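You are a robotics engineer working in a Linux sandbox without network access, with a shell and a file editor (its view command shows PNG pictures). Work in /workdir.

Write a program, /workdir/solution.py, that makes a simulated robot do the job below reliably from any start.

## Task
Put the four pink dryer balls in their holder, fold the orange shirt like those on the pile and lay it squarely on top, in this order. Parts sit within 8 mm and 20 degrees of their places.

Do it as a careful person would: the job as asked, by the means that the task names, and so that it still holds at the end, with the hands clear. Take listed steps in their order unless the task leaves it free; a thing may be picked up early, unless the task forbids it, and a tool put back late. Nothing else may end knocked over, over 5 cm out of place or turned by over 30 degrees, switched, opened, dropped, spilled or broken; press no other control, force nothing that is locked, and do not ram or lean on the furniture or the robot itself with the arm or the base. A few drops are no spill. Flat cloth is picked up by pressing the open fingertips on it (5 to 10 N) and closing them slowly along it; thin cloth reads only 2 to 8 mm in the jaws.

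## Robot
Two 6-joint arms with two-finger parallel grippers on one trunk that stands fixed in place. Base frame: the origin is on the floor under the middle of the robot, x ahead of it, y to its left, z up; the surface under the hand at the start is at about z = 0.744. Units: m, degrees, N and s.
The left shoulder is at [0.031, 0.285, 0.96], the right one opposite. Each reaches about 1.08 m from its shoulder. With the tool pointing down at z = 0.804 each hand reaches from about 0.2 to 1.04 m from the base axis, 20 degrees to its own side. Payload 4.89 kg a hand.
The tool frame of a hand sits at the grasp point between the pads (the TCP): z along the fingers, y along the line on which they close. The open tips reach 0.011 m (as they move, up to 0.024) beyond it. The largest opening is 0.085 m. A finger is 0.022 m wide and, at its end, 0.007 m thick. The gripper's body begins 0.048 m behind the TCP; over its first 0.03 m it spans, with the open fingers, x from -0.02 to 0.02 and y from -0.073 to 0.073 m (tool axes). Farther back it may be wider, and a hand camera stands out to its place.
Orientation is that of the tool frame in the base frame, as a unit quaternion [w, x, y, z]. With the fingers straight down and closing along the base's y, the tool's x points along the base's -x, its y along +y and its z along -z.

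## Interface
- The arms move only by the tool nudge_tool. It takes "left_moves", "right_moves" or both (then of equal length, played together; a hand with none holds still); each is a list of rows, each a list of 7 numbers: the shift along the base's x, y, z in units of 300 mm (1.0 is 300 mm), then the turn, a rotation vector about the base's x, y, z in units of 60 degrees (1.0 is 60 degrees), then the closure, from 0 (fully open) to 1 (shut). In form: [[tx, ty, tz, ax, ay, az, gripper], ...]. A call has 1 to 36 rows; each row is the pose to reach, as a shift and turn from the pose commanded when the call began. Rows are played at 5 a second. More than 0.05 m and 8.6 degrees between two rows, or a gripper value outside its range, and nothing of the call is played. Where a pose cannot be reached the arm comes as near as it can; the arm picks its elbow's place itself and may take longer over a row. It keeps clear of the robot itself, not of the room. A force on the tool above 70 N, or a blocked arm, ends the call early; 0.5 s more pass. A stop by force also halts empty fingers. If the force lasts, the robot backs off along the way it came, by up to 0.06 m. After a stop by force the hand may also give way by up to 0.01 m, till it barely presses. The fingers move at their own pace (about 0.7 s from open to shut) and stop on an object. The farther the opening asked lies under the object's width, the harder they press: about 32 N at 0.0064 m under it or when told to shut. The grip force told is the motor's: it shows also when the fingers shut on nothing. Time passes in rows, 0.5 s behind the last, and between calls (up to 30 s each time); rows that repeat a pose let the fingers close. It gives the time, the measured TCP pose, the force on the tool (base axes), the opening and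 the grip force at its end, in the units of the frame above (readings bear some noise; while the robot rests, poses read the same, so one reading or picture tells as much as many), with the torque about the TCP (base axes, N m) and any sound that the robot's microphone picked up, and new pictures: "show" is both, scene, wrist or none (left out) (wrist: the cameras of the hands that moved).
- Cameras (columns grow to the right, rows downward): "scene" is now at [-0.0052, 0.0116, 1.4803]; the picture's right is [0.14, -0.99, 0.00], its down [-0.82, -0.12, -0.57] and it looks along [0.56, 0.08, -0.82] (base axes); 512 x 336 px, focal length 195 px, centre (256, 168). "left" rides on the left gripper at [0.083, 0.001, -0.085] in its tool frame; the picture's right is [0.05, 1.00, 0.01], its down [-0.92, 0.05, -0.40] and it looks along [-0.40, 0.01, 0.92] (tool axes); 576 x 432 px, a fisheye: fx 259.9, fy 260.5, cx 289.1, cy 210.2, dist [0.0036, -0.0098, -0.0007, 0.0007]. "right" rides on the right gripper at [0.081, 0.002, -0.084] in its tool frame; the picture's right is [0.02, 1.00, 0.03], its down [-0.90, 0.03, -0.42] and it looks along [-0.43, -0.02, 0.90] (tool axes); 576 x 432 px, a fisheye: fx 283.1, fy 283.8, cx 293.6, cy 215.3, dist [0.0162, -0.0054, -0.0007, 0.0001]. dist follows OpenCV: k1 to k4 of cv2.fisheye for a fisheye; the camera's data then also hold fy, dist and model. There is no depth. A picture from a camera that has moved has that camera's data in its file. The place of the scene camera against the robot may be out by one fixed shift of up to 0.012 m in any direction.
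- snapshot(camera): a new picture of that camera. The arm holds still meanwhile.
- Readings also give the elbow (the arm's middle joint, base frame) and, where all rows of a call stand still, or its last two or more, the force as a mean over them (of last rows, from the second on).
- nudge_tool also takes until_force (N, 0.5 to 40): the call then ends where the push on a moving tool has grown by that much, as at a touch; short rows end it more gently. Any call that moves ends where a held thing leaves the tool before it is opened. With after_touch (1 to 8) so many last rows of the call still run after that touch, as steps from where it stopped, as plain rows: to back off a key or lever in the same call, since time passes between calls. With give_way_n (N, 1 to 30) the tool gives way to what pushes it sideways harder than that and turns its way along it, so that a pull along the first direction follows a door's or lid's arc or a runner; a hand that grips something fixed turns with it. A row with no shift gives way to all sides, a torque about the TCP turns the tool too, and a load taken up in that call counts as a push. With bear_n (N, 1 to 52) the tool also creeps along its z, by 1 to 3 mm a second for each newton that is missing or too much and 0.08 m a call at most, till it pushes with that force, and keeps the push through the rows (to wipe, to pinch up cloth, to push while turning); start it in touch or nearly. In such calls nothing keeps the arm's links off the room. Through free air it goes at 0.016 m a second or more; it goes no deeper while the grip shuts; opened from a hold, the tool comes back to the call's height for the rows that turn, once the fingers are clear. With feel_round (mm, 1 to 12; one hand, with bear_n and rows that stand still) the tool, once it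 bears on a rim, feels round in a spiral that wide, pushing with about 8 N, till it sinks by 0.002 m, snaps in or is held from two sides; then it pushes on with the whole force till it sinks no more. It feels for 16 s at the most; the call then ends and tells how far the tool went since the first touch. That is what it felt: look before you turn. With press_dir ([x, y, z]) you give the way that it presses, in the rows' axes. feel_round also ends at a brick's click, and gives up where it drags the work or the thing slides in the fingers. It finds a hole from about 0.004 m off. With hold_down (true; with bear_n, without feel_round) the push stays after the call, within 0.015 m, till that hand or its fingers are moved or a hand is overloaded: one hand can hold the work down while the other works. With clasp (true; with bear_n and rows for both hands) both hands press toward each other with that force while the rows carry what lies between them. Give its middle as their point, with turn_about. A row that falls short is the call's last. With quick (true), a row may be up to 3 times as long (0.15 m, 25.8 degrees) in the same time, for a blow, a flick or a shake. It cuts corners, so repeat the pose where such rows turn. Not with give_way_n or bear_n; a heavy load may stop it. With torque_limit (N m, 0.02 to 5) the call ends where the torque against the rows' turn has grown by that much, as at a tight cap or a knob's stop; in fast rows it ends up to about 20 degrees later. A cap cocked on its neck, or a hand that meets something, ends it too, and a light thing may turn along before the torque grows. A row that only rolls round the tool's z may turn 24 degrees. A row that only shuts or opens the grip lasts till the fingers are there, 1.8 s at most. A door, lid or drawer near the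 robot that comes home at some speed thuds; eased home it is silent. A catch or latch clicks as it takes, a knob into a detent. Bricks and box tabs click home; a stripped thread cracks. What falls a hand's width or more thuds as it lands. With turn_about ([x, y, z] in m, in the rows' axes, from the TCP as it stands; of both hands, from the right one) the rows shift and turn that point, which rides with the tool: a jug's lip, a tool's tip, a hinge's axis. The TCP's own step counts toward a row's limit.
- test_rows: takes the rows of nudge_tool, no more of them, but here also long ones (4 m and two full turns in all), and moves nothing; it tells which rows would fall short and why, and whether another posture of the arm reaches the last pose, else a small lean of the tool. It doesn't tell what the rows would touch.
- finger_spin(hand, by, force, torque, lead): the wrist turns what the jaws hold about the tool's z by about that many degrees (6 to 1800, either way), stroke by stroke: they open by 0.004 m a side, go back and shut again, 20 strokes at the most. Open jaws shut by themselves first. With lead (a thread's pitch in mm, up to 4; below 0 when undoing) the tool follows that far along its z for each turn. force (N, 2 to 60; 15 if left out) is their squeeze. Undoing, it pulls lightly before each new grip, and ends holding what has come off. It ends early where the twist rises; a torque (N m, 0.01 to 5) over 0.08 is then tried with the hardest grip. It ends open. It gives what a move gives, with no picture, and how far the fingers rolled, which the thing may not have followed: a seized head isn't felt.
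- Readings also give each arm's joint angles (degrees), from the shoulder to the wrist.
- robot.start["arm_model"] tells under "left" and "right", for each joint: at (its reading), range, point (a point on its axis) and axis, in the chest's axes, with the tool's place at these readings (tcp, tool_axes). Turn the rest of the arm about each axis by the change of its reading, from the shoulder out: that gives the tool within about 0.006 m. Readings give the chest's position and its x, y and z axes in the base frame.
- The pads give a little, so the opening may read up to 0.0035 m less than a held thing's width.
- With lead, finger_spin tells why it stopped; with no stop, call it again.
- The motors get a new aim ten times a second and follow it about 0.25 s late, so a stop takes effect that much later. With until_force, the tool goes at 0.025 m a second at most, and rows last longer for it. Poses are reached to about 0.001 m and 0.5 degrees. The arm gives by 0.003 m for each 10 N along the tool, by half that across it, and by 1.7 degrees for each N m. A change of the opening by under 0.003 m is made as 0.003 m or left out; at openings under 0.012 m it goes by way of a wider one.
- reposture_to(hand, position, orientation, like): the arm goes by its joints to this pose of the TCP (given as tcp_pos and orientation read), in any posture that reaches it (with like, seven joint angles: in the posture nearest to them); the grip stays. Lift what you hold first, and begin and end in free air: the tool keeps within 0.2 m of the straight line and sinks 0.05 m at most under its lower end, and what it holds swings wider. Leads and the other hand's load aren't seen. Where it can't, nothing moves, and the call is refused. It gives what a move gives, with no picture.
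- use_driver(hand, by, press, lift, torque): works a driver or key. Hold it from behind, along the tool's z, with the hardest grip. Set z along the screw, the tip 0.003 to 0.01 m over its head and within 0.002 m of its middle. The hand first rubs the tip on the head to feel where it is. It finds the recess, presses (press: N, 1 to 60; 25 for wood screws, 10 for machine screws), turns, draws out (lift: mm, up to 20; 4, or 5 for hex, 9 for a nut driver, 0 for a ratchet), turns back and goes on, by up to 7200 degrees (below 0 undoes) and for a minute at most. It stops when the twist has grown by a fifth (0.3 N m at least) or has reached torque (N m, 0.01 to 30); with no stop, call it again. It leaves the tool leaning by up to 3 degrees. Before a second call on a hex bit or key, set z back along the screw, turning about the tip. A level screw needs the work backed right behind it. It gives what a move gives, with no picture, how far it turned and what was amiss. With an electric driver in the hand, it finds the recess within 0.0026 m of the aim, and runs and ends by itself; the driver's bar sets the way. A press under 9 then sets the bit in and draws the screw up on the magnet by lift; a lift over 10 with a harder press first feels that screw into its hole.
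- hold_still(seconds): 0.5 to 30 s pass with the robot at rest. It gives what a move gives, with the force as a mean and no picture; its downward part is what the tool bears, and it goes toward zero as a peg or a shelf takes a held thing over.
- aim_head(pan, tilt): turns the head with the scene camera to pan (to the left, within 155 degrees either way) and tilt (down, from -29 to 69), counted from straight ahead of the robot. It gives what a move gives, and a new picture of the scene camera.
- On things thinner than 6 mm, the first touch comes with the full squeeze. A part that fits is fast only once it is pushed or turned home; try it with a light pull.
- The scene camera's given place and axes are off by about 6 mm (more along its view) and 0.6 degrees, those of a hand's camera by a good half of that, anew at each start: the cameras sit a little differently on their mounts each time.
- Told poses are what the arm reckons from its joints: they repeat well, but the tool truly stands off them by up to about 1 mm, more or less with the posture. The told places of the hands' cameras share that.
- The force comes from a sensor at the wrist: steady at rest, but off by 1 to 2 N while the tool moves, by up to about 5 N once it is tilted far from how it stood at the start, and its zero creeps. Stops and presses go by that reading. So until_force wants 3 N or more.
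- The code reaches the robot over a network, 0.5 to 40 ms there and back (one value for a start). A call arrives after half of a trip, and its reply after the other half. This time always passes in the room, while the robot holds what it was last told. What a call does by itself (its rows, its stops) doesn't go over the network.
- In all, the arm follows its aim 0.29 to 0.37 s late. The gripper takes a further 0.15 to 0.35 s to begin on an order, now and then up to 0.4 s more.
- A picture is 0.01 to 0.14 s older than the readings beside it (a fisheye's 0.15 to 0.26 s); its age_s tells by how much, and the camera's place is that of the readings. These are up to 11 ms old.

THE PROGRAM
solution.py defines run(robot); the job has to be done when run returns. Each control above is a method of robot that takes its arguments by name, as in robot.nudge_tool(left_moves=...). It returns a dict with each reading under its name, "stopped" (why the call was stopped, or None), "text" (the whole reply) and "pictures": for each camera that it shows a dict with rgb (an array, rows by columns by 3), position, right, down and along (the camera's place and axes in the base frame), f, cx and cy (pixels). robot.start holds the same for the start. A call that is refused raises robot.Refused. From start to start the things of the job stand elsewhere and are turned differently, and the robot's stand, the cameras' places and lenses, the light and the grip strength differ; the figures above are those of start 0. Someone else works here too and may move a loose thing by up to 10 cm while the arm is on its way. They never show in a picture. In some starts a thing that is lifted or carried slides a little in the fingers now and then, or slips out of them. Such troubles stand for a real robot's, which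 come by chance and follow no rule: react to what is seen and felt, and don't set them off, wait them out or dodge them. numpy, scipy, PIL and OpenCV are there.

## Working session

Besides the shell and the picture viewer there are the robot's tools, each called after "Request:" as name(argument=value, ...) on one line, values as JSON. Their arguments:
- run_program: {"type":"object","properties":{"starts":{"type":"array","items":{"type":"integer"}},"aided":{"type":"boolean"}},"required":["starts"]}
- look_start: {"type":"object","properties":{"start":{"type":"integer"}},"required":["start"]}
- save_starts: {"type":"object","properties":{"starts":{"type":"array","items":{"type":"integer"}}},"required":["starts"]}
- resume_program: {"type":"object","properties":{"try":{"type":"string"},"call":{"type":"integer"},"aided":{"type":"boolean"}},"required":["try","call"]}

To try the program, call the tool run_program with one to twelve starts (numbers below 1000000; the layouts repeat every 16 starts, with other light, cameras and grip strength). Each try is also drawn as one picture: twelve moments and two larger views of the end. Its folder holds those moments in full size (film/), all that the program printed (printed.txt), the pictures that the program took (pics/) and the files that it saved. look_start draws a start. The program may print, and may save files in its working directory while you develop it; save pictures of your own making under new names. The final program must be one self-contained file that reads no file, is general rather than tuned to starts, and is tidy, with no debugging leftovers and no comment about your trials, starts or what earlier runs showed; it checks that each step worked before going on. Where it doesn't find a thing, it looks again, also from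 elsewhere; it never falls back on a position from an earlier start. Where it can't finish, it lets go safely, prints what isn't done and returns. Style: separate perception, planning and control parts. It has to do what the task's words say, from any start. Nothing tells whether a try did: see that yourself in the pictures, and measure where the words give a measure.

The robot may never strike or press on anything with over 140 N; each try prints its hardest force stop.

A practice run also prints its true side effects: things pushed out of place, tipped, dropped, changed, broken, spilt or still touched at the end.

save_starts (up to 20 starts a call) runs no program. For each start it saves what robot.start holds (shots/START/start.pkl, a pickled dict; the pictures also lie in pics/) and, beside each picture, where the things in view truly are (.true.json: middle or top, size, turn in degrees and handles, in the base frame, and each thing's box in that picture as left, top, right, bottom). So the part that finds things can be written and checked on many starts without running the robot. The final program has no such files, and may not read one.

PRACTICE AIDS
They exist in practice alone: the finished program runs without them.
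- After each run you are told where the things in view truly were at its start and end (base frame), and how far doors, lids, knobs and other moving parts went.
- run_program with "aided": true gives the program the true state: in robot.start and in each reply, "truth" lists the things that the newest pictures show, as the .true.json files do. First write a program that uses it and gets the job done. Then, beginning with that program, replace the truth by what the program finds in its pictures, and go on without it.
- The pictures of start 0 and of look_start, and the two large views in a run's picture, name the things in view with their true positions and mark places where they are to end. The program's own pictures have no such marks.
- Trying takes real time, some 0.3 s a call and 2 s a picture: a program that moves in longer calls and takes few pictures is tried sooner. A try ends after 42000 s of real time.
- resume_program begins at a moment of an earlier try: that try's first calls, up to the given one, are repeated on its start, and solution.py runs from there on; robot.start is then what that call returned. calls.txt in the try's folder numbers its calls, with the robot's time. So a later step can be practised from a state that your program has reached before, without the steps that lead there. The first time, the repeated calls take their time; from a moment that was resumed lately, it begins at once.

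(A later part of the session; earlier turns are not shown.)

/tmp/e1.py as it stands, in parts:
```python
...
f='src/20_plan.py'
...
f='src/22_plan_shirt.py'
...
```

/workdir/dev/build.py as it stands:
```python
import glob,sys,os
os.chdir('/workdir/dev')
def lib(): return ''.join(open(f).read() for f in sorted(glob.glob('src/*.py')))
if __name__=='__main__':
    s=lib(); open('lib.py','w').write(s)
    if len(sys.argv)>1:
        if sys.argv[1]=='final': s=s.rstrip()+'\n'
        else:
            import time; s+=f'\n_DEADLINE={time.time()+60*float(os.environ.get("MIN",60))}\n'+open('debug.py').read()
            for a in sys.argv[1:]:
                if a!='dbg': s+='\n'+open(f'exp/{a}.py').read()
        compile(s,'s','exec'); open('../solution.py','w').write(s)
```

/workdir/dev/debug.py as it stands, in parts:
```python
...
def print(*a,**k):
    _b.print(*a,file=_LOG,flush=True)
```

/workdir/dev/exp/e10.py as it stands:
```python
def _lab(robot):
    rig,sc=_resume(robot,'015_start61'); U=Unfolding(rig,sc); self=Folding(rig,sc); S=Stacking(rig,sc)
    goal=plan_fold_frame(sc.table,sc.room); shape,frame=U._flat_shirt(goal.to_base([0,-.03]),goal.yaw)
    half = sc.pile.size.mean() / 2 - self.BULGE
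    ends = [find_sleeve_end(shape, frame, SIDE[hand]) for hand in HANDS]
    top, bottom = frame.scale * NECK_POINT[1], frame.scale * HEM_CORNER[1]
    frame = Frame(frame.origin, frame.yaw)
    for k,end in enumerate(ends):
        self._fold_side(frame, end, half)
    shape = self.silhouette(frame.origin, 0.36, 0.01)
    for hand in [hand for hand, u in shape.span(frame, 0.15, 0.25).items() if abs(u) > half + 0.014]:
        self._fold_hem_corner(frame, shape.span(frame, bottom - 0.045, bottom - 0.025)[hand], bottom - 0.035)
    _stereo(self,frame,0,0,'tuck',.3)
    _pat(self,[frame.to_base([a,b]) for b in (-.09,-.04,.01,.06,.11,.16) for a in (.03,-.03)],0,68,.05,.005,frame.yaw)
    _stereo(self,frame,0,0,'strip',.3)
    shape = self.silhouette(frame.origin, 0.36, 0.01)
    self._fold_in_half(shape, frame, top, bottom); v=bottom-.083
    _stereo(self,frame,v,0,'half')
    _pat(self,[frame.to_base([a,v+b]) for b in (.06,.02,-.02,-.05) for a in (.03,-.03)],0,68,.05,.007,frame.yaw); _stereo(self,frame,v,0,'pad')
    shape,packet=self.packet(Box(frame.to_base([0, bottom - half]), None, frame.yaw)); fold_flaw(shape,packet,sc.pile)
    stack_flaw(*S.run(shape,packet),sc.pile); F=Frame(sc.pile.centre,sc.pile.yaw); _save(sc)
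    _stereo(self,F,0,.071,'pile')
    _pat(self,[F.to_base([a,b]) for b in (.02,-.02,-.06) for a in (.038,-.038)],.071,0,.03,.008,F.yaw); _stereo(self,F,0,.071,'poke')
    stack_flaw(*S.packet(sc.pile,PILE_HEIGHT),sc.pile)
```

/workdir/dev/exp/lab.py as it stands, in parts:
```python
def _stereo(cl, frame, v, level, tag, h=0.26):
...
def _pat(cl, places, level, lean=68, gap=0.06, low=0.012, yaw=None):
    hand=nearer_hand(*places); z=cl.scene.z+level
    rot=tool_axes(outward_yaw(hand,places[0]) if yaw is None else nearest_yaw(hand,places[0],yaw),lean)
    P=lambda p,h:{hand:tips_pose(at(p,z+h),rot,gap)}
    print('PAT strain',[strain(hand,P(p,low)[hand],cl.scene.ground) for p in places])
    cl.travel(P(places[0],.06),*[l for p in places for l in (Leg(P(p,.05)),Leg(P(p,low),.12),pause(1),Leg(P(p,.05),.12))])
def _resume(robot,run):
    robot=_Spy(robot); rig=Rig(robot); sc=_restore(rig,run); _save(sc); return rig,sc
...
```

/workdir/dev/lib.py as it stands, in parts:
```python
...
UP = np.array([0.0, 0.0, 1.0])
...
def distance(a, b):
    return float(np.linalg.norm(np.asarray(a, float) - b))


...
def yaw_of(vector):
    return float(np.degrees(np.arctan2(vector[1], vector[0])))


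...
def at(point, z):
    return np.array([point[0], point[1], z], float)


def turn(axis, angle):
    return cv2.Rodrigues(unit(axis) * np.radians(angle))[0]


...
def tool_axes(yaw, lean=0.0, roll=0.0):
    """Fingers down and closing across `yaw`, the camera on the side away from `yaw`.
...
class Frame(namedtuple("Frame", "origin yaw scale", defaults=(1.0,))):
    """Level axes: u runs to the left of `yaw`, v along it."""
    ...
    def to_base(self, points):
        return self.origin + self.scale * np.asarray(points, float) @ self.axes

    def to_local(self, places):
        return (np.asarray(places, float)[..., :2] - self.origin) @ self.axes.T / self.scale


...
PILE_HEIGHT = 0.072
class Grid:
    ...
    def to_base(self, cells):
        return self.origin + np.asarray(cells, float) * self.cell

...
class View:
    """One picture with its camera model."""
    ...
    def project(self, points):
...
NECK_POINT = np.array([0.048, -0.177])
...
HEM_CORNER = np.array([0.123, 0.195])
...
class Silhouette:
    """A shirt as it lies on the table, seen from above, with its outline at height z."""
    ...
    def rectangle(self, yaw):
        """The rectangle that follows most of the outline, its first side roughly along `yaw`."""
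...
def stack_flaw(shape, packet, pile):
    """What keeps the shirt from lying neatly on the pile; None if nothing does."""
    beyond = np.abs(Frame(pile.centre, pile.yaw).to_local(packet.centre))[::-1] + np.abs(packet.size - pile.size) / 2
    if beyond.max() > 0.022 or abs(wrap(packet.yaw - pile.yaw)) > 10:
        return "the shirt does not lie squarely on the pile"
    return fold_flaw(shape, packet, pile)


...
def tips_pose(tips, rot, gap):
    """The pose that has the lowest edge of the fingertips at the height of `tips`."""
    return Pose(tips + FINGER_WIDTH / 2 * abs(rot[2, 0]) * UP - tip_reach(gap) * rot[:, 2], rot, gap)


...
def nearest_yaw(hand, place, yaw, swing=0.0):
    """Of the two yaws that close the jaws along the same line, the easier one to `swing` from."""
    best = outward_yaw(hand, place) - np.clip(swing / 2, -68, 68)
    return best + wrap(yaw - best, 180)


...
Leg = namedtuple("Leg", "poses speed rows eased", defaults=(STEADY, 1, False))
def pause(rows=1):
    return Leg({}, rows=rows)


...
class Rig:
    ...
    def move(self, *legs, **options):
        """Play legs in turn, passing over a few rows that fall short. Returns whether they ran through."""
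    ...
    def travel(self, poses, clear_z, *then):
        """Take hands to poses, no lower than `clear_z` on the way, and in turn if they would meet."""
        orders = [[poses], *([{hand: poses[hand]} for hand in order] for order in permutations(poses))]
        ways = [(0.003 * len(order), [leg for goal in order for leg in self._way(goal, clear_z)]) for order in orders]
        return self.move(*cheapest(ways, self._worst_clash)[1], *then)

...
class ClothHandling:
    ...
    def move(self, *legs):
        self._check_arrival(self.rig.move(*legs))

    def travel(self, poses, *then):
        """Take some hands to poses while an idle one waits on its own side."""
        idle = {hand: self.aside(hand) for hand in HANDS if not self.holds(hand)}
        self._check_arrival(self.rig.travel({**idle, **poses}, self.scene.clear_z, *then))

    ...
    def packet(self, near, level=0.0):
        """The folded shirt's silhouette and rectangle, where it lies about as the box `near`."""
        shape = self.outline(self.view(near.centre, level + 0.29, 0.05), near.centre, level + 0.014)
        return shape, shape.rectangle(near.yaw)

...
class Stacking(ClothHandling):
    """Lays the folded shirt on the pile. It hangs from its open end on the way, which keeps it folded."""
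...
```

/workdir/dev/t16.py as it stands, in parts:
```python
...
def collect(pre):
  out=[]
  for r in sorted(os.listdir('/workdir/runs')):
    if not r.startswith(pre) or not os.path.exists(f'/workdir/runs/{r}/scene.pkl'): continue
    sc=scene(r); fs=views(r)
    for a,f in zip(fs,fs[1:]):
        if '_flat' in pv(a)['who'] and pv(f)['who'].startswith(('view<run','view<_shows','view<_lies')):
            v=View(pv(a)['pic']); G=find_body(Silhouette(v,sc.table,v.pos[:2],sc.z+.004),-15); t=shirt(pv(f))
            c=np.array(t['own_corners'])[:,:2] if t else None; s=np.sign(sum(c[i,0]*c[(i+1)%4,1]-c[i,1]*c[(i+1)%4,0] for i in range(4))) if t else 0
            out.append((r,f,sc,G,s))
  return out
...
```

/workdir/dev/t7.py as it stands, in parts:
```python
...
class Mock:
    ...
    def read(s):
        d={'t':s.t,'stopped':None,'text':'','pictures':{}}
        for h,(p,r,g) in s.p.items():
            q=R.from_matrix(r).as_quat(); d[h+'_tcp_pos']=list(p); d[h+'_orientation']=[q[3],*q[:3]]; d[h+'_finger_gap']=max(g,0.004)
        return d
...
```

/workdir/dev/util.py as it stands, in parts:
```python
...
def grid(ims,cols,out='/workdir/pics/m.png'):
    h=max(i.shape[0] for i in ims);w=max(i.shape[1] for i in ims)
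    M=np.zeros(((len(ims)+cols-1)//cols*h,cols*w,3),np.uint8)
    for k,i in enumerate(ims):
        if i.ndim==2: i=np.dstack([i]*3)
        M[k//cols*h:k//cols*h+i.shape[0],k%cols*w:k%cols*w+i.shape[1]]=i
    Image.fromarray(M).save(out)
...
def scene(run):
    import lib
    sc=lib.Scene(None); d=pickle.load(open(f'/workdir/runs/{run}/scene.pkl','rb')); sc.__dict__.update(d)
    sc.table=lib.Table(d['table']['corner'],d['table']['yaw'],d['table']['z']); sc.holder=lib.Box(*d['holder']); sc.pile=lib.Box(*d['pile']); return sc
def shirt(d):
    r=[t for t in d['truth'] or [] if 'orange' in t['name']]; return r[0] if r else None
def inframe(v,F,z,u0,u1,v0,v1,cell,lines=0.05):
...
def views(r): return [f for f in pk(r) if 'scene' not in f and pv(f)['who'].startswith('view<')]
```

Request:
resume_program(try="015_start61", call=113, aided=true)

```text
start 61: the program ran to its end; ended at 268 s after 27 calls; force stops 1, the hardest at 70 N; side effects: none; picture: runs/018_start61/film.png
truly, at the start (base frame, m): ball holder middle [0.892, -0.342, 0.751], turned 47.0 degrees; dryer ball middle [0.728, -0.075, 0.763], turned -41.0 degrees; dryer ball middle [0.537, -0.139, 0.763], turned 103.0 degrees; dryer ball middle [0.688, -0.281, 0.763], turned 92.0 degrees; dryer ball middle [0.586, -0.248, 0.763], turned 154.0 degrees; orange toddler shirt middle [0.663, 0.139, 0.761], its own corners (two of the hem, then the upper outer ends) [[0.579, 0.111, 0.74], [0.573, 0.185, 0.741], [0.666, 0.226, 0.74], [0.725, 0.114, 0.739]], the middle of its top edge [0.713, 0.211, 0.754], 20% lying open; folded toddler shirt middle [0.515, -0.499, 0.798]; folded toddler shirt middle [0.512, -0.494, 0.773]; folded toddler shirt middle [0.511, -0.502, 0.75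]
truly, at the end (base frame, m): ball holder middle [0.892, -0.342, 0.751], turned 47.0 degrees; dryer ball middle [0.889, -0.296, 0.768], turned -60.0 degrees; dryer ball middle [0.851, -0.342, 0.767], turned 83.0 degrees; dryer ball middle [0.932, -0.337, 0.767], turned 91.0 degrees; dryer ball middle [0.891, -0.379, 0.767], turned 149.0 degrees; orange toddler shirt middle [0.701, 0.032, 0.748], its own corners (two of the hem, then the upper outer ends) [[0.791, 0.05, 0.747], [0.752, -0.019, 0.753], [0.574, 0.039, 0.744], [0.573, 0.08, 0.744]], the middle of its top edge [0.519, 0.056, 0.74], 40% lying open; folded toddler shirt middle [0.515, -0.499, 0.798]; folded toddler shirt middle [0.512, -0.494, 0.773]; folded toddler shirt middle [0.511, -0.502, 0.75]
```

```bash
grep -E "STEREO|PAT|Error|STOP|FLAW" /workdir/runs/018_start61/log.txt; cd /workdir/dev; python3 hm.py 6 018
```

```text
STEREO tuck 25 top 42 mean 11
PAT strain [np.float64(0.06485826694195007), np.float64(0.06485826694195007), np.float64(0.06485826694195007), np.float64(0.06485826694195007), np.float64(0.06485826694195007), np.float64(0.06485826694195007), np.float64(0.06485826694195007), np.float64(0.06485826694195007), np.float64(0.06485826694195007), np.float64(0.06485826694195007), np.float64(0.06485826694195007), np.float64(0.06485826694195007)]
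[26] _pat<_lab<run rows=36q dt=3.0 t=266.7 real=566 l:[0.579,0.08,0.789] F[-1.4,0.6,-0.1] g50.4 r:[0.42,-0.58,1.038] F[-0.3,-0.3,0.6] g85.2 STOP stopped in row 12 (left hand): the force on the tool passed its limit at 70 N (the readings are from after the stop); the commanded pose is now the measured one
```

View /workdir/pics/m.png

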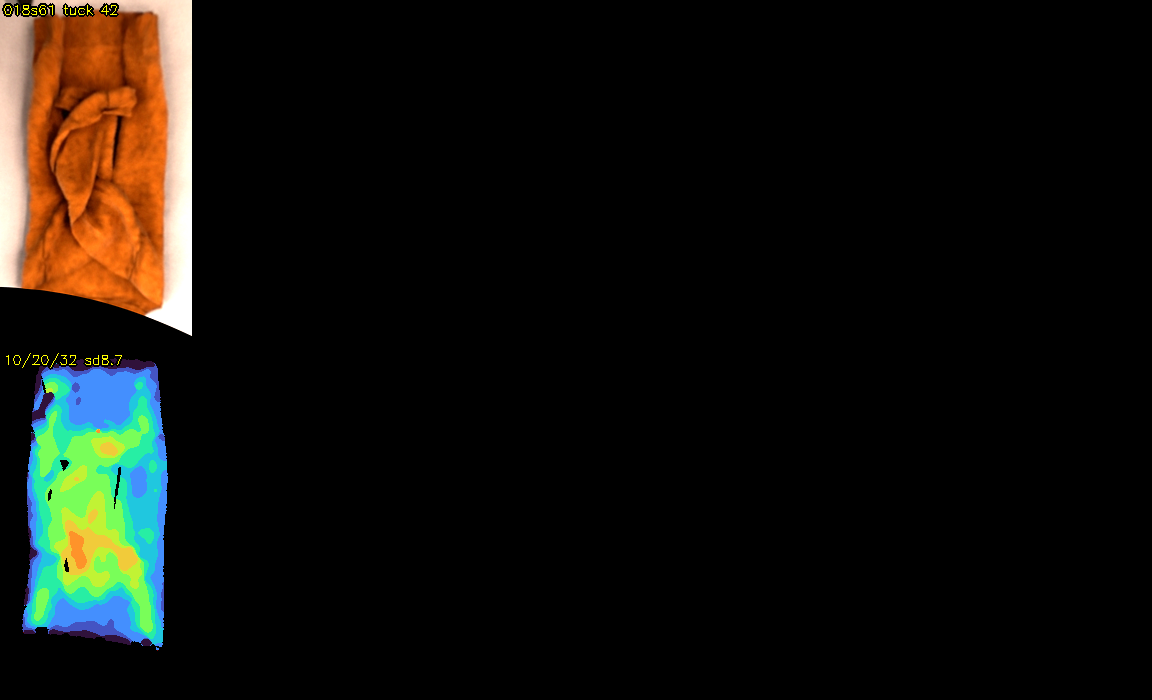

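```bash
cd /workdir/dev; tail -4 ../runs/018_start61/calls.txt; grep "find_body" ../runs/018_start61/log.txt; python3 - <<'E'
import re
s=open('exp/e10.py').read()
m=re.search(r'find_body \(\((.*?),(.*?)\),(.*?),(.*?)\)',open('/workdir/runs/018_start61/log.txt').read()).groups()
a=s.index("    goal=plan"); b=s.index("    _pat(self,[frame.to_base([a,b])")
s=s[:a]+f"""    frame=Frame(np.array([{m[0]},{m[1]}]),{m[2]}); top,bottom={m[3]}*NECK_POINT[1],{m[3]}*HEM_CORNER[1]; half = sc.pile.size.mean() / 2 - self.BULGE
"""+s[b:]
s=s.replace("for b in (-.09,-.04,.01,.06,.11,.16) for a in (.03,-.03)],0,68,.05,.005","for a in (.036,-.036) for b in np.arange(-.125,.16,.04)[::int(np.sign(a))]],0,0,.03,.006")
s=s.replace("for b in (.06,.02,-.02,-.05) for a in (.03,-.03)],0,68,.05,.007","for b in (.03,0,-.03,-.06) for a in (.037,-.037)],0,0,.03,.009")
open('exp/e11.py','w').write(s)
E
MIN=90 python3 build.py pre lab e11
```

```text
137 263.7 s nudge_tool
138 263.8 s snapshot
139 266.7 s nudge_tool
140 268.3 s nudge_tool
Traceback (most recent call last):
  File "<stdin>", line 3, in <module>
AttributeError: 'NoneType' object has no attribute 'groups'
Traceback (most recent call last):
  File "/workdir/dev/build.py", line 11, in <module>
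    if a!='dbg': s+='\n'+open(f'exp/{a}.py').read()
                         ~~~~^^^^^^^^^^^^^^^
FileNotFoundError: [Errno 2] No such file or directory: 'exp/e11.py'
```

```bash
cd /workdir/dev; python3 - <<'E'
import re
s=open('exp/e10.py').read()
m=re.findall(r'find_body \(\((.*?),(.*?)\),(.*?),(.*?)\)',open('/workdir/runs/015_start61/log.txt').read())[-1]; print(m)
a=s.index("    goal=plan"); b=s.index("    _pat(self,[frame.to_base([a,b])")
s=s[:a]+f"""    frame=Frame(np.array([{m[0]},{m[1]}]),{m[2]}); top,bottom={m[3]}*NECK_POINT[1],{m[3]}*HEM_CORNER[1]; half = sc.pile.size.mean() / 2 - self.BULGE
"""+s[b:]
s=s.replace("for b in (-.09,-.04,.01,.06,.11,.16) for a in (.03,-.03)],0,68,.05,.005","for a in (.036,-.036) for b in np.arange(-.125,.16,.04)[::int(np.sign(a))]],0,0,.03,.007")
s=s.replace("for b in (.06,.02,-.02,-.05) for a in (.03,-.03)],0,68,.05,.007","for b in (.03,0,-.03,-.06) for a in (.037,-.037)],0,0,.03,.009")
s=s.replace(".071,0,.03,.008",".071,0,.03,.010")
open('exp/e11.py','w').write(s)
E
MIN=90 python3 build.py pre full lab e11
```

```text
('0.682', '0.033', '-7.839', '0.990')
```

Request:
resume_program(try="018_start61", call=138, aided=true)

```text
start 61: the program ran to its end; ended at 420 s after 78 calls; force stops 0; side effects: none; picture: runs/019_start61/film.png
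truly, at the start (base frame, m): ball holder middle [0.892, -0.342, 0.751], turned 47.0 degrees; dryer ball middle [0.728, -0.075, 0.763], turned -41.0 degrees; dryer ball middle [0.537, -0.139, 0.763], turned 103.0 degrees; dryer ball middle [0.688, -0.281, 0.763], turned 92.0 degrees; dryer ball middle [0.586, -0.248, 0.763], turned 154.0 degrees; orange toddler shirt middle [0.663, 0.139, 0.761], its own corners (two of the hem, then the upper outer ends) [[0.579, 0.111, 0.74], [0.573, 0.185, 0.741], [0.666, 0.226, 0.74], [0.725, 0.114, 0.739]], the middle of its top edge [0.713, 0.211, 0.754], 20% lying open; folded toddler shirt middle [0.515, -0.499, 0.798]; folded toddler shirt middle [0.512, -0.494, 0.773]; folded toddler shirt middle [0.511, -0.502, 0.75]
truly, at the end (base frame, m): ball holder middle [0.892, -0.342, 0.751], turned 47.0 degrees; dryer ball middle [0.889, -0.296, 0.768], turned -60.0 degrees; dryer ball middle [0.851, -0.342, 0.767], turned 83.0 degrees; dryer ball middle [0.932, -0.337, 0.767], turned 91.0 degrees; dryer ball middle [0.891, -0.379, 0.767], turned 149.0 degrees; orange toddler shirt middle [0.491, -0.529, 0.821], its own corners (two of the hem, then the upper outer ends) [[0.5, -0.494, 0.811], [0.518, -0.557, 0.82], [0.544, -0.54, 0.821], [0.495, -0.459, 0.821]], the middle of its top edge [0.56, -0.469, 0.815], 20% lying open; folded toddler shirt middle [0.515, -0.5, 0.795]; folded toddler shirt middle [0.512, -0.494, 0.773]; folded toddler shirt middle [0.511, -0.503, 0.749]
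```

```bash
grep -E "STEREO|Error|STOP|FLAW" /workdir/runs/019_start61/log.txt; grep -E '^\[' /workdir/runs/019_start61/log.txt | tail -1 | cut -c1-80; cd /workdir/dev; python3 hm.py 6 018 019
```

```text
STEREO strip 12 top 33 mean 10
STEREO half 29 top 56 mean 19
STEREO pad 40 top 46 mean 16
   FLAW fold_flaw None size (0.175,0.181) pile (0.173,0.168) out 0.003 off (0.261,0.532) skew -43.007
   FLAW fold_flaw None size (0.168,0.166) pile (0.172,0.168) out 0.009 off (-0.007,-0.015) skew 3.853
   FLAW stack_flaw None size (0.168,0.166) pile (0.172,0.168) out 0.009 off (-0.007,-0.015) skew 3.853
   FLAW fold_flaw None size (0.168,0.166) pile (0.172,0.168) out 0.009 off (-0.007,-0.015) skew 3.853
STEREO pile 65 top 54 mean 20
STEREO poke 76 top 41 mean 13
   FLAW fold_flaw None size (0.168,0.165) pile (0.172,0.168) out 0.010 off (-0.007,-0.017) skew 5.402
   FLAW stack_flaw None size (0.168,0.165) pile (0.172,0.168) out 0.010 off (-0.007,-0.017) skew 5.402
   FLAW fold_flaw None size (0.168,0.165) pile (0.172,0.168) out 0.010 off (-0.007,-0.017) skew 5.402
[77] view<packet<_lab rows=3q dt=1.4 t=420.2 real=1697 l:[0.42,0.581,1.038] F[-0
```

View /workdir/pics/m.png

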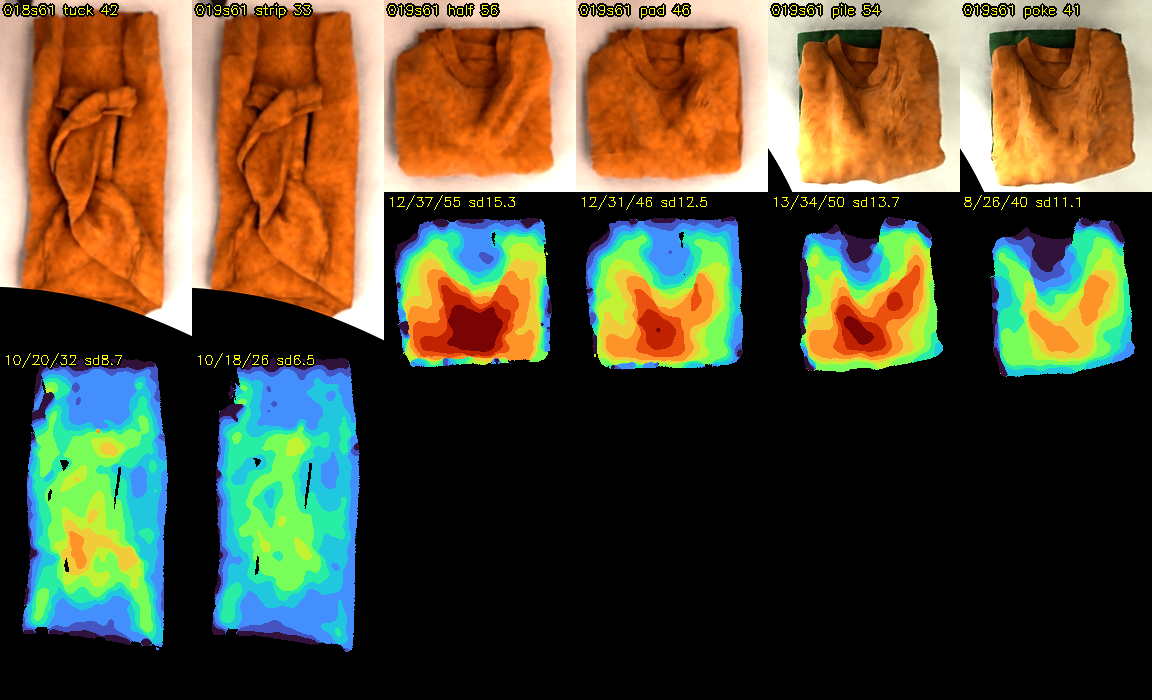

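```bash
cd /workdir/runs; for d in 015_* 019_*; do echo "${d#*start} $(grep '> carry' $d/log.txt | tail -1 | cut -c12- | sed 's/\.000//g; s/\.0\b//g; s/0\.030,//g') $(grep 'FLAW stack' $d/log.txt | head -1 | sed 's/.*size//; s/pile.*off//')"; done; grep -E '^\[' 019_start61/log.txt | grep -E "scoop<_carry|_carry|_pat" | cut -c1-200 | sed 's/real=[0-9]* //; s/ dt=[0-9.]*//'
```

```text
48 {left:((0.053,0.045),-90,-1,20) right:((-0.056,0.045),90,1,-20)} [[[43, 28], [16, 19]], [[53, 19], [40, 0]], [[50, 0], [40, 0]]]  (0.161,0.169)  (-0.002,-0.002) skew 0.660
49 {right:((0,0.037),0.048,180,1,0)} [[[10, 0]], [[30, 0]], [[50, 0]]]  (0.160,0.171)  (-0.004,-0.006) skew 1.952
51 {left:((0.060,0.049),-90,-1,20) right:((-0.059,0.049),90,1,20)} [[[43, 28], [17, 28]], [[53, 19], [31, 19]], [[50, 0], [50, 0]]]  (0.168,0.168)  (0.008,0.002) skew -2.701
52 {left:((0.062,0.045),-90,-1,60) right:((-0.063,0.045),90,1,-0)} [[[54, 14], [34, 30]], [[63, 14], [46, 20]], [[47, 10], [50, 0]]]  (0.169,0.178)  (-0.012,-0.003) skew -2.696
54 {left:((0.065,0.048),-90,-1,-20) right:((-0.063,0.048),90,1,-0)} [[[52, 9], [23, 60]], [[40, 19], [46, 20]], [[50, 0], [50, 0]]]  (0.167,0.173)  (-0.004,0.001) skew 0.218
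55 {left:((0.060,0.047),-90,-1,0) right:((-0.061,0.047),90,1,-0)} [[[34, 30], [19, 20]], [[42, 30], [29, 10]], [[46, 20], [49, 10]]]  (0.171,0.172)  (-0.006,-0.007) skew 2.176
56 {left:((0.067,0.046),-90,-1,0) right:((-0.063,0.046),90,1,-0)} [[[39, 10], [34, 30]], [[49, 10], [46, 20]], [[50, 0], [50, 0]]]  (0.174,0.176)  (-0.003,-0.013) skew 3.238
58 {left:((0.068,0.048),-90,-1,0) right:((-0.068,0.048),90,1,-0)} [[[37, 20], [34, 30]], [[46, 20], [46, 20]], [[50, 0], [50, 0]]]  (0.172,0.188)  (-0.000,-0.004) skew 0.553
60 {left:((0.056,0.046),-90,-1,0) right:((-0.057,0.046),90,1,-0)} [[[29, 40], [9, 30]], [[49, 10], [9, 20]], [[29, 10], [10, 10]]]  (0.159,0.164)  (0.003,-0.007) skew -4.960
61 {left:((0.066,0.047),-90,-1,0) right:((-0.068,0.047),90,1,-0)} [[[39, 10], [34, 30]], [[49, 10], [46, 20]], [[50, 0], [50, 0]]]  (0.170,0.182)  (-0.011,-0.018) skew 3.304
63 {left:((0.058,0.048),-90,-1,20) right:((-0.055,0.048),90,1,-0)} [[[43, 28], [34, 30]], [[53, 19], [46, 20]], [[50, 0], [50, 0]]]  (0.176,0.178)  (0.003,-0.011) skew -0.967
65 {right:((0,0.036),0.048,180,1,0)} [[[10, 0]], [[30, 0]], [[50, 0]]]  (0.156,0.158)  (-0.000,-0.012) skew 5.328
61 {left:((0.060,0.049),-90,-1,0) right:((-0.061,0.049),90,1,-0)} [[[39, 10], [34, 30]], [[49, 10], [46, 20]], [[50, 0], [50, 0]]]  (0.168,0.166)  (-0.007,-0.015) skew 3.853
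[1] _pat<_lab<run rows=36q t=271.9 l:[0.761,0.059,0.812] F[-0.2,0.4,-0.2] g30.0 r:[0.42,-0.579,1.038] F[-0.5,-0.9,-1.0] g85.2 
[2] _pat<_lab<run rows=36 t=279.9 l:[0.752,-0.013,0.811] F[-0.7,0.0,-0.2] g30.5 r:[0.42,-0.58,1.038] F[0.2,-0.1,-0.2] g85.2 
[3] _pat<_lab<run rows=30 t=286.6 l:[0.553,0.015,0.811] F[-0.4,0.4,-0.6] g30.5 r:[0.42,-0.58,1.038] F[-0.4,-0.9,-0.5] g85.2 
[30] _pat<_lab<run rows=36q t=334.5 l:[0.767,0.058,0.776] F[-1.2,0.0,11.5] g30.5 r:[0.42,-0.579,1.038] F[0.1,-0.6,-0.6] g85.2 
[31] _pat<_lab<run rows=23 t=339.9 l:[0.726,-0.011,0.811] F[-0.9,-0.5,0.0] g30.0 r:[0.42,-0.579,1.038] F[-1.0,0.1,-0.2] g85.2 
[45] scoop<_carry<run rows=13q t=356.3 cpu=1.8 l:[0.84,0.098,0.781] F[-0.3,0.0,1.2] g79.2 r:[0.824,-0.053,0.782] F[2.1,2.9,-0.2] g81.1 
[46] scoop<_carry<run rows=2 t=358.0 l:[0.84,0.097,0.778] F[-0.3,0.5,0.9] g60.0 r:[0.824,-0.052,0.778] F[2.5,3.4,-1.1] g60.5 
[47] scoop<_carry<run rows=2 t=359.8 l:[0.84,0.093,0.773] F[0.0,-0.2,1.1] g42.0 r:[0.824,-0.048,0.774] F[1.9,2.4,-0.1] g42.5 
[48] scoop<_carry<run rows=2 t=365.7 l:[0.84,0.088,0.768] F[-0.6,0.7,1.2] g24.0 r:[0.825,-0.043,0.768] F[2.6,2.8,-0.5] g24.5 
[49] scoop<_carry<run rows=1 t=371.4 l:[0.84,0.088,0.768] F[-0.2,0.3,0.8] g4.8 r:[0.824,-0.043,0.767] F[2.8,2.7,-0.3] g8.4 
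[50] _carry<run<_lab rows=17 t=375.6 l:[0.696,0.106,0.999] F[-0.1,0.2,-0.3] g4.8 r:[0.676,-0.028,0.999] F[1.3,1.6,-2.3] g8.4 
[51] _carry<run<_lab rows=36 t=383.5 l:[0.407,-0.492,0.999] F[-0.2,0.2,-0.2] g4.8 r:[0.474,-0.612,0.999] F[2.7,4.2,-1.4] g7.9 
[52] _carry<run<_lab rows=2 t=384.6 l:[0.406,-0.493,0.998] F[-0.5,0.0,0.0] g4.8 r:[0.473,-0.613,0.999] F[2.5,4.2,-0.7] g7.9 
[53] _carry<run<_lab rows=19 t=389.2 l:[0.51,-0.411,0.841] F[-0.8,-0.1,0.4] g4.8 r:[0.595,-0.527,0.841] F[2.4,4.9,0.7] g7.9 
[54] _carry<run<_lab rows=8 t=391.5 l:[0.488,-0.382,0.913] F[-0.8,0.3,-0.2] g36.7 r:[0.617,-0.556,0.914] F[3.1,5.1,-0.5] g36.0 
[66] _pat<_lab<run rows=36q t=409.2 l:[0.42,0.58,1.038] F[-0.6,-0.3,0.6] g85.2 r:[0.442,-0.504,0.844] F[-0.4,-0.4,2.7] g30.5 
[67] _pat<_lab<run rows=10 t=411.9 l:[0.42,0.58,1.038] F[-0.4,-0.2,0.0] g85.2 r:[0.488,-0.565,0.882] F[-0.6,-0.5,-0.6] g30.5 
```

```bash
cd /workdir/dev; sed -n 201,205p ../runs/019_start61/calls.txt; cat > exp/e12.py <<'E'
def _piles(rig): print('PILES',[t['centre'] for t in rig.robot.truth if 'shirt' in t['name']])
def _lab(robot):
    rig,sc=_resume(robot,'019_start61'); self=S=Stacking(rig,sc); F=Frame(sc.pile.centre,sc.pile.yaw)
    hand='right'; rot=tool_axes(nearest_yaw(hand,F.origin,F.yaw)); z=sc.z+.071
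    stack_flaw(*S.packet(sc.pile,PILE_HEIGHT),sc.pile); _piles(rig)
    P=lambda u,v,h,a=0:{hand:tips_pose(at(F.to_base([u,v]),z+h),turn(UP,a)@rot,.085)}
    S.travel(P(-.007,-.005,.07,4),Leg(P(-.007,-.005,.016,4),.08),pause(2))
    S.move(Leg(P(0,.013,.016,-1),.02),pause(2)); S.move(Leg(P(0,.013,.07,-1),.08))
    stack_flaw(*S.packet(sc.pile,PILE_HEIGHT),sc.pile); _piles(rig)
    _stereo(self,F,0,.071,'slid')
    _pat(self,[F.to_base(p) for p in ((0,-.025),(0,-.06),(.04,-.045),(.04,-.005),(-.04,-.005),(-.04,-.045))],.071,0,.025,.010,F.yaw); _stereo(self,F,0,.071,'pat1')
    _pat(self,[F.to_base(p) for p in ((-.05,.02),(.05,.02),(.025,-.01),(-.025,-.01),(-.025,-.05),(.025,-.05),(0,-.035))],.071,0,.025,.008,F.yaw+90); _stereo(self,F,0,.071,'pat2')
    _pat(self,[F.to_base(p) for p in ((0,-.025),(0,-.06),(.04,-.045),(.04,-.005),(-.04,-.005),(-.04,-.045))],.071,0,.025,.002,F.yaw); _stereo(self,F,0,.071,'pat3')
    stack_flaw(*S.packet(sc.pile,PILE_HEIGHT),sc.pile); _piles(rig)
    rig.robot.hold_still(seconds=30);  _stereo(self,F,0,.071,'wait'); _piles(rig)
E
MIN=90 python3 build.py pre full lab e12
```

```text
201 399.6 s snapshot
202 401.2 s nudge_tool
203 401.2 s snapshot
204 409.2 s nudge_tool
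205 411.9 s nudge_tool
```

Request:
resume_program(try="019_start61", call=203, aided=true)

```text
start 61: the program ran to its end; ended at 509 s after 61 calls; force stops 0; side effects: none; picture: runs/020_start61/film.png
truly, at the start (base frame, m): ball holder middle [0.892, -0.342, 0.751], turned 47.0 degrees; dryer ball middle [0.728, -0.075, 0.763], turned -41.0 degrees; dryer ball middle [0.537, -0.139, 0.763], turned 103.0 degrees; dryer ball middle [0.688, -0.281, 0.763], turned 92.0 degrees; dryer ball middle [0.586, -0.248, 0.763], turned 154.0 degrees; orange toddler shirt middle [0.663, 0.139, 0.761], its own corners (two of the hem, then the upper outer ends) [[0.579, 0.111, 0.74], [0.573, 0.185, 0.741], [0.666, 0.226, 0.74], [0.725, 0.114, 0.739]], the middle of its top edge [0.713, 0.211, 0.754], 20% lying open; folded toddler shirt middle [0.515, -0.499, 0.798]; folded toddler shirt middle [0.512, -0.494, 0.773]; folded toddler shirt middle [0.511, -0.502, 0.75]
truly, at the end (base frame, m): ball holder middle [0.892, -0.342, 0.751], turned 47.0 degrees; dryer ball middle [0.889, -0.296, 0.768], turned -60.0 degrees; dryer ball middle [0.851, -0.342, 0.767], turned 83.0 degrees; dryer ball middle [0.932, -0.337, 0.767], turned 91.0 degrees; dryer ball middle [0.891, -0.379, 0.767], turned 149.0 degrees; orange toddler shirt middle [0.49, -0.53, 0.816], its own corners (two of the hem, then the upper outer ends) [[0.501, -0.495, 0.807], [0.517, -0.558, 0.815], [0.542, -0.541, 0.819], [0.491, -0.463, 0.817]], the middle of its top edge [0.56, -0.471, 0.816], 20% lying open; folded toddler shirt middle [0.514, -0.5, 0.793]; folded toddler shirt middle [0.511, -0.494, 0.771]; folded toddler shirt middle [0.511, -0.503, 0.749];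 linen water bottle middle [0.876, -0.858, 0.835], turned -145.0 degrees
```

```bash
grep -E "STEREO|Error|STOP|FLAW stack|PILES|\] _lab<" /workdir/runs/020_start61/log.txt | cut -c1-170; grep -E '^\[' /workdir/runs/020_start61/log.txt | tail -1 | cut -c1-80; cd /workdir/dev; python3 hm.py 6 019:pile 020
```

```text
   FLAW stack_flaw None size (0.168,0.166) pile (0.172,0.168) out 0.010 off (-0.007,-0.015) skew 3.401
PILES [[0.493, -0.527, 0.828], [0.515, -0.499, 0.796], [0.512, -0.494, 0.773], [0.511, -0.503, 0.749]]
[3] _lab<run<<module> rows=11q dt=3.2 t=405.8 real=1065 cpu=0.3 l:[0.42,0.58,1.038] F[-0.8,-0.1,-0.2] g85.2 r:[0.514,-0.508,0.835] F[-0.2,-0.5,2.3] g85.2 
[4] _lab<run<<module> rows=10 dt=2.8 t=408.6 real=1100 r:[0.524,-0.492,0.835] F[-0.6,-1.4,0.7] g85.2 
[5] _lab<run<<module> rows=4 dt=1.5 t=410.1 real=1115 r:[0.524,-0.491,0.889] F[-0.1,-0.3,-0.2] g85.2 
   FLAW stack_flaw None size (0.167,0.164) pile (0.172,0.168) out 0.007 off (-0.004,-0.012) skew 5.393
PILES [[0.495, -0.525, 0.825], [0.515, -0.499, 0.796], [0.512, -0.494, 0.773], [0.511, -0.503, 0.749]]
STEREO slid 16 top 51 mean 17
STEREO pat1 27 top 42 mean 13
STEREO pat2 38 top 36 mean 9
STEREO pat3 49 top 36 mean 8
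   FLAW stack_flaw None size (0.166,0.163) pile (0.172,0.168) out 0.009 off (-0.005,-0.018) skew 6.010
PILES [[0.49, -0.53, 0.816], [0.514, -0.5, 0.793], [0.511, -0.494, 0.771], [0.511, -0.503, 0.749]]
[52] _lab<run<<module> rows=hold_still dt=30.8 t=503.4 real=1528 cpu=0.2 
STEREO wait 61 top 36 mean 8
PILES [[0.49, -0.53, 0.816], [0.514, -0.5, 0.793], [0.511, -0.494, 0.771], [0.511, -0.503, 0.749]]
[60] _stereo<_lab<run rows=4 dt=1.6 t=509.3 real=1534 r:[0.563,-0.585,0.975] F[-
```

View /workdir/pics/m.png

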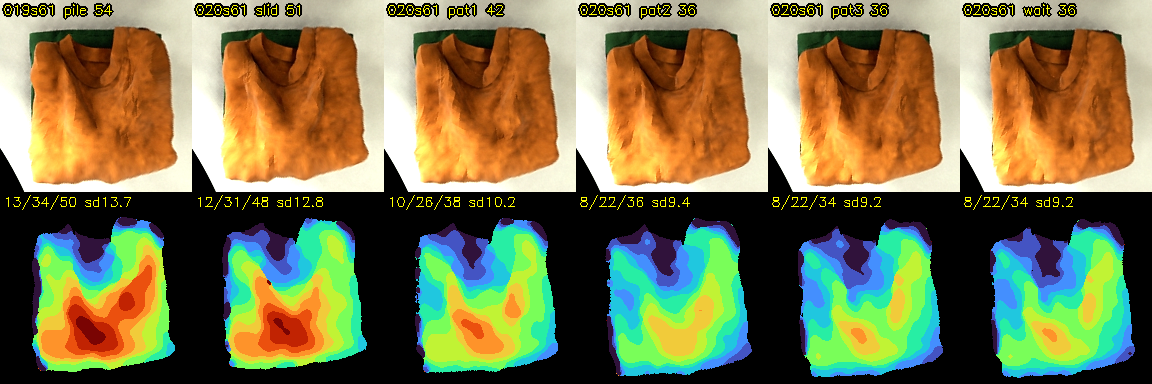

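```bash
cd /workdir/dev; cat > t20.py <<'E'
"t20.py batches : true points in the seen packet's axes before the carry, and their shift in the pile's axes after it"
import sys,os,re; from util import *; from lib import *
for b in sys.argv[1:]:
  for r in sorted(glob.glob(f'/workdir/runs/{b}_*')):
    r=os.path.basename(r); sc=scene(r); ds=[pv(f) for f in views(r) if 'packet' in pv(f)['who']]
    on=[i for i,d in enumerate(ds) if distance(shirt(d)['centre'][:2],sc.pile.centre)<.1]
    if not on or on[0]==0: continue
    a,c=ds[on[0]-1],ds[on[0]]; ta,tc=shirt(a),shirt(c)
    box=Silhouette(View(a['pic']),sc.table,ta['centre'][:2],sc.z+.014).rectangle(yaw_of(np.subtract(ta['neck'],ta['centre'])))
    A,C=Frame(box.centre,box.yaw),Frame(sc.pile.centre,sc.pile.yaw)
    def pts(t,F): return np.array([*sorted(F.to_local(np.array(t['corners'])).tolist(),key=yaw_of),*F.to_local(np.array([t['neck'],t['centre']])),*sorted(F.to_local(np.array(t['own_corners'][2:])).tolist())])*1000
    p,q=pts(ta,A),pts(tc,C); f=lambda X:' '.join(f'{x:.0f},{y:.0f}'.rjust(7) for x,y in X)
    g=[re.findall(r' g([\d.]+)',l) for l in open(f'/workdir/runs/{r}/log.txt') if '] _carry' in l][-3]
    print(r[9:],f(p[:5]),'| d',f((q-p)[[0,1,4,5,6,7]]),*g)
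E
echo "   BR BL FL FR neck | d BR BL neck centre shoulderR shoulderL"; python3 t20.py 015 019 012
```

```text
   BR BL FL FR neck | d BR BL neck centre shoulderR shoulderL
48 -77,-75  72,-82   87,80  -74,87   -1,81 | d    -6,6   -3,-2   -3,-7   -3,-0    2,-3   -1,-6 5.6 7.3
49 -83,-77  77,-75   72,86  -95,84   -4,75 | d    -6,0  -8,-10   -2,-3   -2,-6   -5,-5    1,-4 3.7
51 -74,-72  74,-75   82,92  -62,90   20,73 | d  -1,-10    1,-1   -5,-7   -3,-6    1,-5   -7,-6 5.1 6.1
52 -78,-75  87,-80   96,81  -83,82    1,79 | d  -7,-12   -13,8  -17,-8  -15,-2   -6,-3   -22,0 6.4 7.2
54 -86,-75  71,-77   89,64  -98,84   -9,83 | d    0,-3    3,-1     0,0    1,-3    3,-2    1,-3 4.8 7.0
55 -80,-75  77,-84   72,77  -90,74  -17,83 | d  -10,-2  -6,-11    3,-8  -3,-10    6,-4   -3,-2 4.5 7.3
56 -84,-80  76,-77   67,84  -96,83    3,79 | d   -9,-2  -7,-26   -2,-9  -6,-19    1,-8 -23,-30 4.8 5.3
58 -87,-75  80,-83   85,87  -82,90    5,85 | d   -1,-4    3,-1   -2,-4   -0,-5    5,-6   -1,-6 5.3 7.7
60 -76,-72  69,-77   65,87  -89,87  -14,70 | d   12,-9   13,12  16,-13    5,-4    4,-4  -2,-11 4.4 6.8
61 -88,-81  84,-78   66,86  -88,86  -14,75 | d  -17,-6 -10,-21  -5,-13 -12,-25  -2,-13 -10,-22 4.3 6.5
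63 -85,-82  86,-90   92,68  -83,71    1,77 | d   4,-12   -2,-1   -9,-4   -5,-4   -3,-2   -8,-5 6.9 7.6
65 -74,-73  75,-71   88,73  -67,89    9,70 | d    -9,5 -13,-17   -5,-9   -4,-9  -6,-16   -3,-8 3.7
61 -90,-74  79,-80   62,89  -89,87  -11,71 | d   -5,-1  -9,-16   8,-14  -7,-18    5,-6  -8,-18 4.8 7.9
17 -85,-72  73,-67   74,95  -85,81   -8,62 | d    9,-2     1,5    -1,6     4,4     4,3     0,3 4.1
20 -84,-86  86,-82  87,100  -85,93  -16,55 | d   -4,-8   -1,-9   0,-10   -3,-5   -8,-7   -3,-9 5.1 4.3
22 -85,-74  84,-82  84,101  -90,98   -4,66 | d   -0,-3     3,3    -3,2    0,-3   -3,-6    2,-9 6.4 4.8
23 -76,-86  86,-83   90,95  -88,86   -6,67 | d    -8,1  -6,-10    4,-5   -1,-4     5,1   -1,-1 5.2 4.8
24 -85,-87  87,-79   74,91  -87,93  -14,61 | d   -2,-3     1,0     4,3   -2,-4   -1,-5   -2,-9 4.5 7.2
26 -90,-85  92,-86   92,88  -88,90   26,67 | d    3,-8    3,-3   -1,-8    0,-8   2,-10   1,-11 6.1 4.7
27 -77,-70  75,-80   88,89  -89,93   -1,75 | d   -3,-3   -4,-4    1,-4   -4,-3   -2,-6   -2,-5 7.2 6.0
29 -89,-83  83,-82  74,101 -92,102  -16,68 | d    0,-2    4,-2    7,-3    1,-5   6,-10   -4,-6 4.8 5.3
```

```bash
cd /workdir/dev; python3 - <<'E'
import cv2; from util import *; from lib import *
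ims=[]
for s in (48,54,58):
    r=f'015_start{s}'; sc=scene(r); F=Frame(sc.pile.centre,sc.pile.yaw)
    d=[pv(f) for f in views(r) if 'pile' in pv(f)['who']][0]; v=View(d['pic'])
    im,px=inframe(v,F,sc.z+.069,-.12,.12,-.12,.12,.0007,0)
    for t in d['truth']:
        if 'folded' in t['name']:
            C=F.to_local(np.array(t['corners'])); print(s,(C*1000).round().tolist(),np.round(np.array(t['corners'])[:,2]-sc.z,3),(F.to_local(t['centre'])*1000).round())
            if t['top_z']>sc.z+.06:
                for c in C: cv2.circle(im,tuple(px(c).tolist()),3,(255,0,0),-1)
    ims.append(im)
d=[pv(f) for f in views(r) if 'packet' in pv(f)['who']][-1]; v=View(d['pic']); im=v.rgb.copy(); t=shirt(d)
im=cv2.resize(im,None,fx=1.7,fy=1.7,interpolation=cv2.INTER_CUBIC)
for c in t['corners']+[t['neck']]: cv2.circle(im,tuple((v.project(np.array(c))*1.7).astype(int).tolist()),3,(0,0,255),-1)
x,y=(v.project(np.array(t['centre']))*1.7).astype(int); ims.append(im[max(y-171,0):y+171,x-171:x+171])
grid(ims,4)
E
```

```text
48 [[90.0, 87.0], [87.0, -85.0], [-72.0, -88.0], [-94.0, 87.0]] [0.071 0.071 0.072 0.071] [-4.  4.]
48 [[97.0, 86.0], [91.0, -86.0], [-67.0, -87.0], [-86.0, 90.0]] [0.046 0.046 0.047 0.046] [2. 5.]
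48 [[88.0, 85.0], [88.0, -88.0], [-69.0, -96.0], [-97.0, 80.0]] [0.022 0.023 0.023 0.023] [-5. -1.]
54 [[-93.0, 85.0], [92.0, 87.0], [90.0, -86.0], [-69.0, -90.0]] [0.072 0.072 0.071 0.073] [-1.  2.]
54 [[-85.0, 88.0], [99.0, 85.0], [93.0, -87.0], [-65.0, -88.0]] [0.047 0.047 0.047 0.048] [5. 3.]
54 [[-95.0, 78.0], [89.0, 85.0], [92.0, -89.0], [-67.0, -97.0]] [0.024 0.023 0.023 0.024] [-2. -2.]
58 [[-95.0, 87.0], [89.0, 87.0], [87.0, -86.0], [-72.0, -89.0]] [0.071 0.071 0.07  0.071] [-4.  3.]
58 [[-87.0, 89.0], [97.0, 86.0], [91.0, -86.0], [-67.0, -87.0]] [0.046 0.046 0.046 0.046] [3. 4.]
58 [[-98.0, 79.0], [87.0, 85.0], [89.0, -88.0], [-69.0, -95.0]] [0.023 0.022 0.022 0.023] [-4. -1.]
```

View /workdir/pics/m.png

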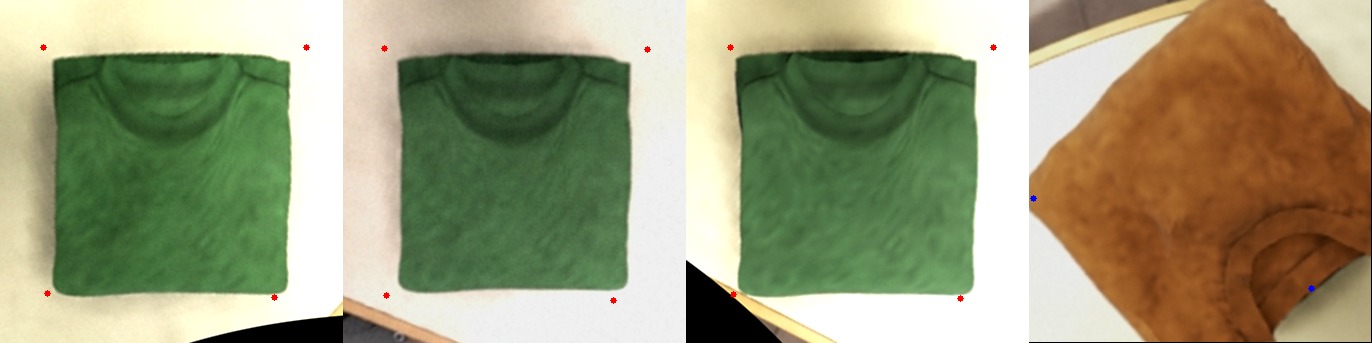

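```bash
cd /workdir/dev; cat > exp/e13.py <<'E'
def _piles(rig,F): 
    t=rig.robot.shirt; print('PILES',[t['centre'] for t in rig.robot.truth if 'shirt' in t['name']][:2],sorted((F.to_local(np.array(t['corners']))*1000).round().tolist(),key=yaw_of),(F.to_local(t['neck'])*1000).round())
def _lab(robot):
    rig,sc=_resume(robot,'019_start61'); self=S=Stacking(rig,sc); F=Frame(sc.pile.centre,sc.pile.yaw)
    hand='right'; rot=tool_axes(nearest_yaw(hand,F.origin,F.yaw)); z=sc.z+.071
    P=lambda u,v,h,g:{hand:tips_pose(at(F.to_base([u-.007,v-.012]),z+h),rot,g)}
    for sd in (1,-1):
        S.travel(P(sd*.052,.035,.07,0),Leg(P(sd*.052,.035,.004,0),.08),pause(2))
        S.move(Leg(P(sd*.075,.068,.004,0),.04),pause(2)); S.move(Leg(P(sd*.075,.068,.07,0),.1))
    _stereo(self,F,0,.071,'corners'); _piles(rig,F)
    for v in (.015,-.02,-.055):
        S.travel(P(0,v,.06,.02),Leg(P(0,v,.01,.02),.1),pause(1),Leg(P(0,v,.01,.085),rows=4),pause(2)); S.move(Leg(P(0,v,.06,.085),.12))
    _stereo(self,F,0,.071,'spread'); _piles(rig,F)
    _pat(self,[F.to_base(p) for p in ((-.05,.02),(.05,.02),(.025,-.01),(-.025,-.01),(-.025,-.05),(.025,-.05),(0,-.035))],.071,0,.025,.008,F.yaw+90); _stereo(self,F,0,.071,'pat2')
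    stack_flaw(*S.packet(sc.pile,PILE_HEIGHT),sc.pile); _piles(rig,F)
E
MIN=90 python3 build.py pre full lab e13
```

```text
(no output)
```

Request:
resume_program(try="019_start61", call=203, aided=true)

```text
start 61: the program ran to its end; ended at 461 s after 43 calls; force stops 0; side effects: none; picture: runs/021_start61/film.png
truly, at the start (base frame, m): ball holder middle [0.892, -0.342, 0.751], turned 47.0 degrees; dryer ball middle [0.728, -0.075, 0.763], turned -41.0 degrees; dryer ball middle [0.537, -0.139, 0.763], turned 103.0 degrees; dryer ball middle [0.688, -0.281, 0.763], turned 92.0 degrees; dryer ball middle [0.586, -0.248, 0.763], turned 154.0 degrees; orange toddler shirt middle [0.663, 0.139, 0.761], its own corners (two of the hem, then the upper outer ends) [[0.579, 0.111, 0.74], [0.573, 0.185, 0.741], [0.666, 0.226, 0.74], [0.725, 0.114, 0.739]], the middle of its top edge [0.713, 0.211, 0.754], 20% lying open; folded toddler shirt middle [0.515, -0.499, 0.798]; folded toddler shirt middle [0.512, -0.494, 0.773]; folded toddler shirt middle [0.511, -0.502, 0.75]
truly, at the end (base frame, m): ball holder middle [0.892, -0.342, 0.751], turned 47.0 degrees; dryer ball middle [0.889, -0.296, 0.768], turned -60.0 degrees; dryer ball middle [0.851, -0.342, 0.767], turned 83.0 degrees; dryer ball middle [0.932, -0.337, 0.767], turned 91.0 degrees; dryer ball middle [0.891, -0.379, 0.767], turned 149.0 degrees; orange toddler shirt middle [0.491, -0.527, 0.813], its own corners (two of the hem, then the upper outer ends) [[0.499, -0.494, 0.803], [0.518, -0.559, 0.812], [0.545, -0.543, 0.811], [0.498, -0.459, 0.81]], the middle of its top edge [0.568, -0.463, 0.811], 21% lying open; folded toddler shirt middle [0.514, -0.5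, 0.79]; folded toddler shirt middle [0.511, -0.494, 0.769]; folded toddler shirt middle [0.511, -0.502, 0.748]
```

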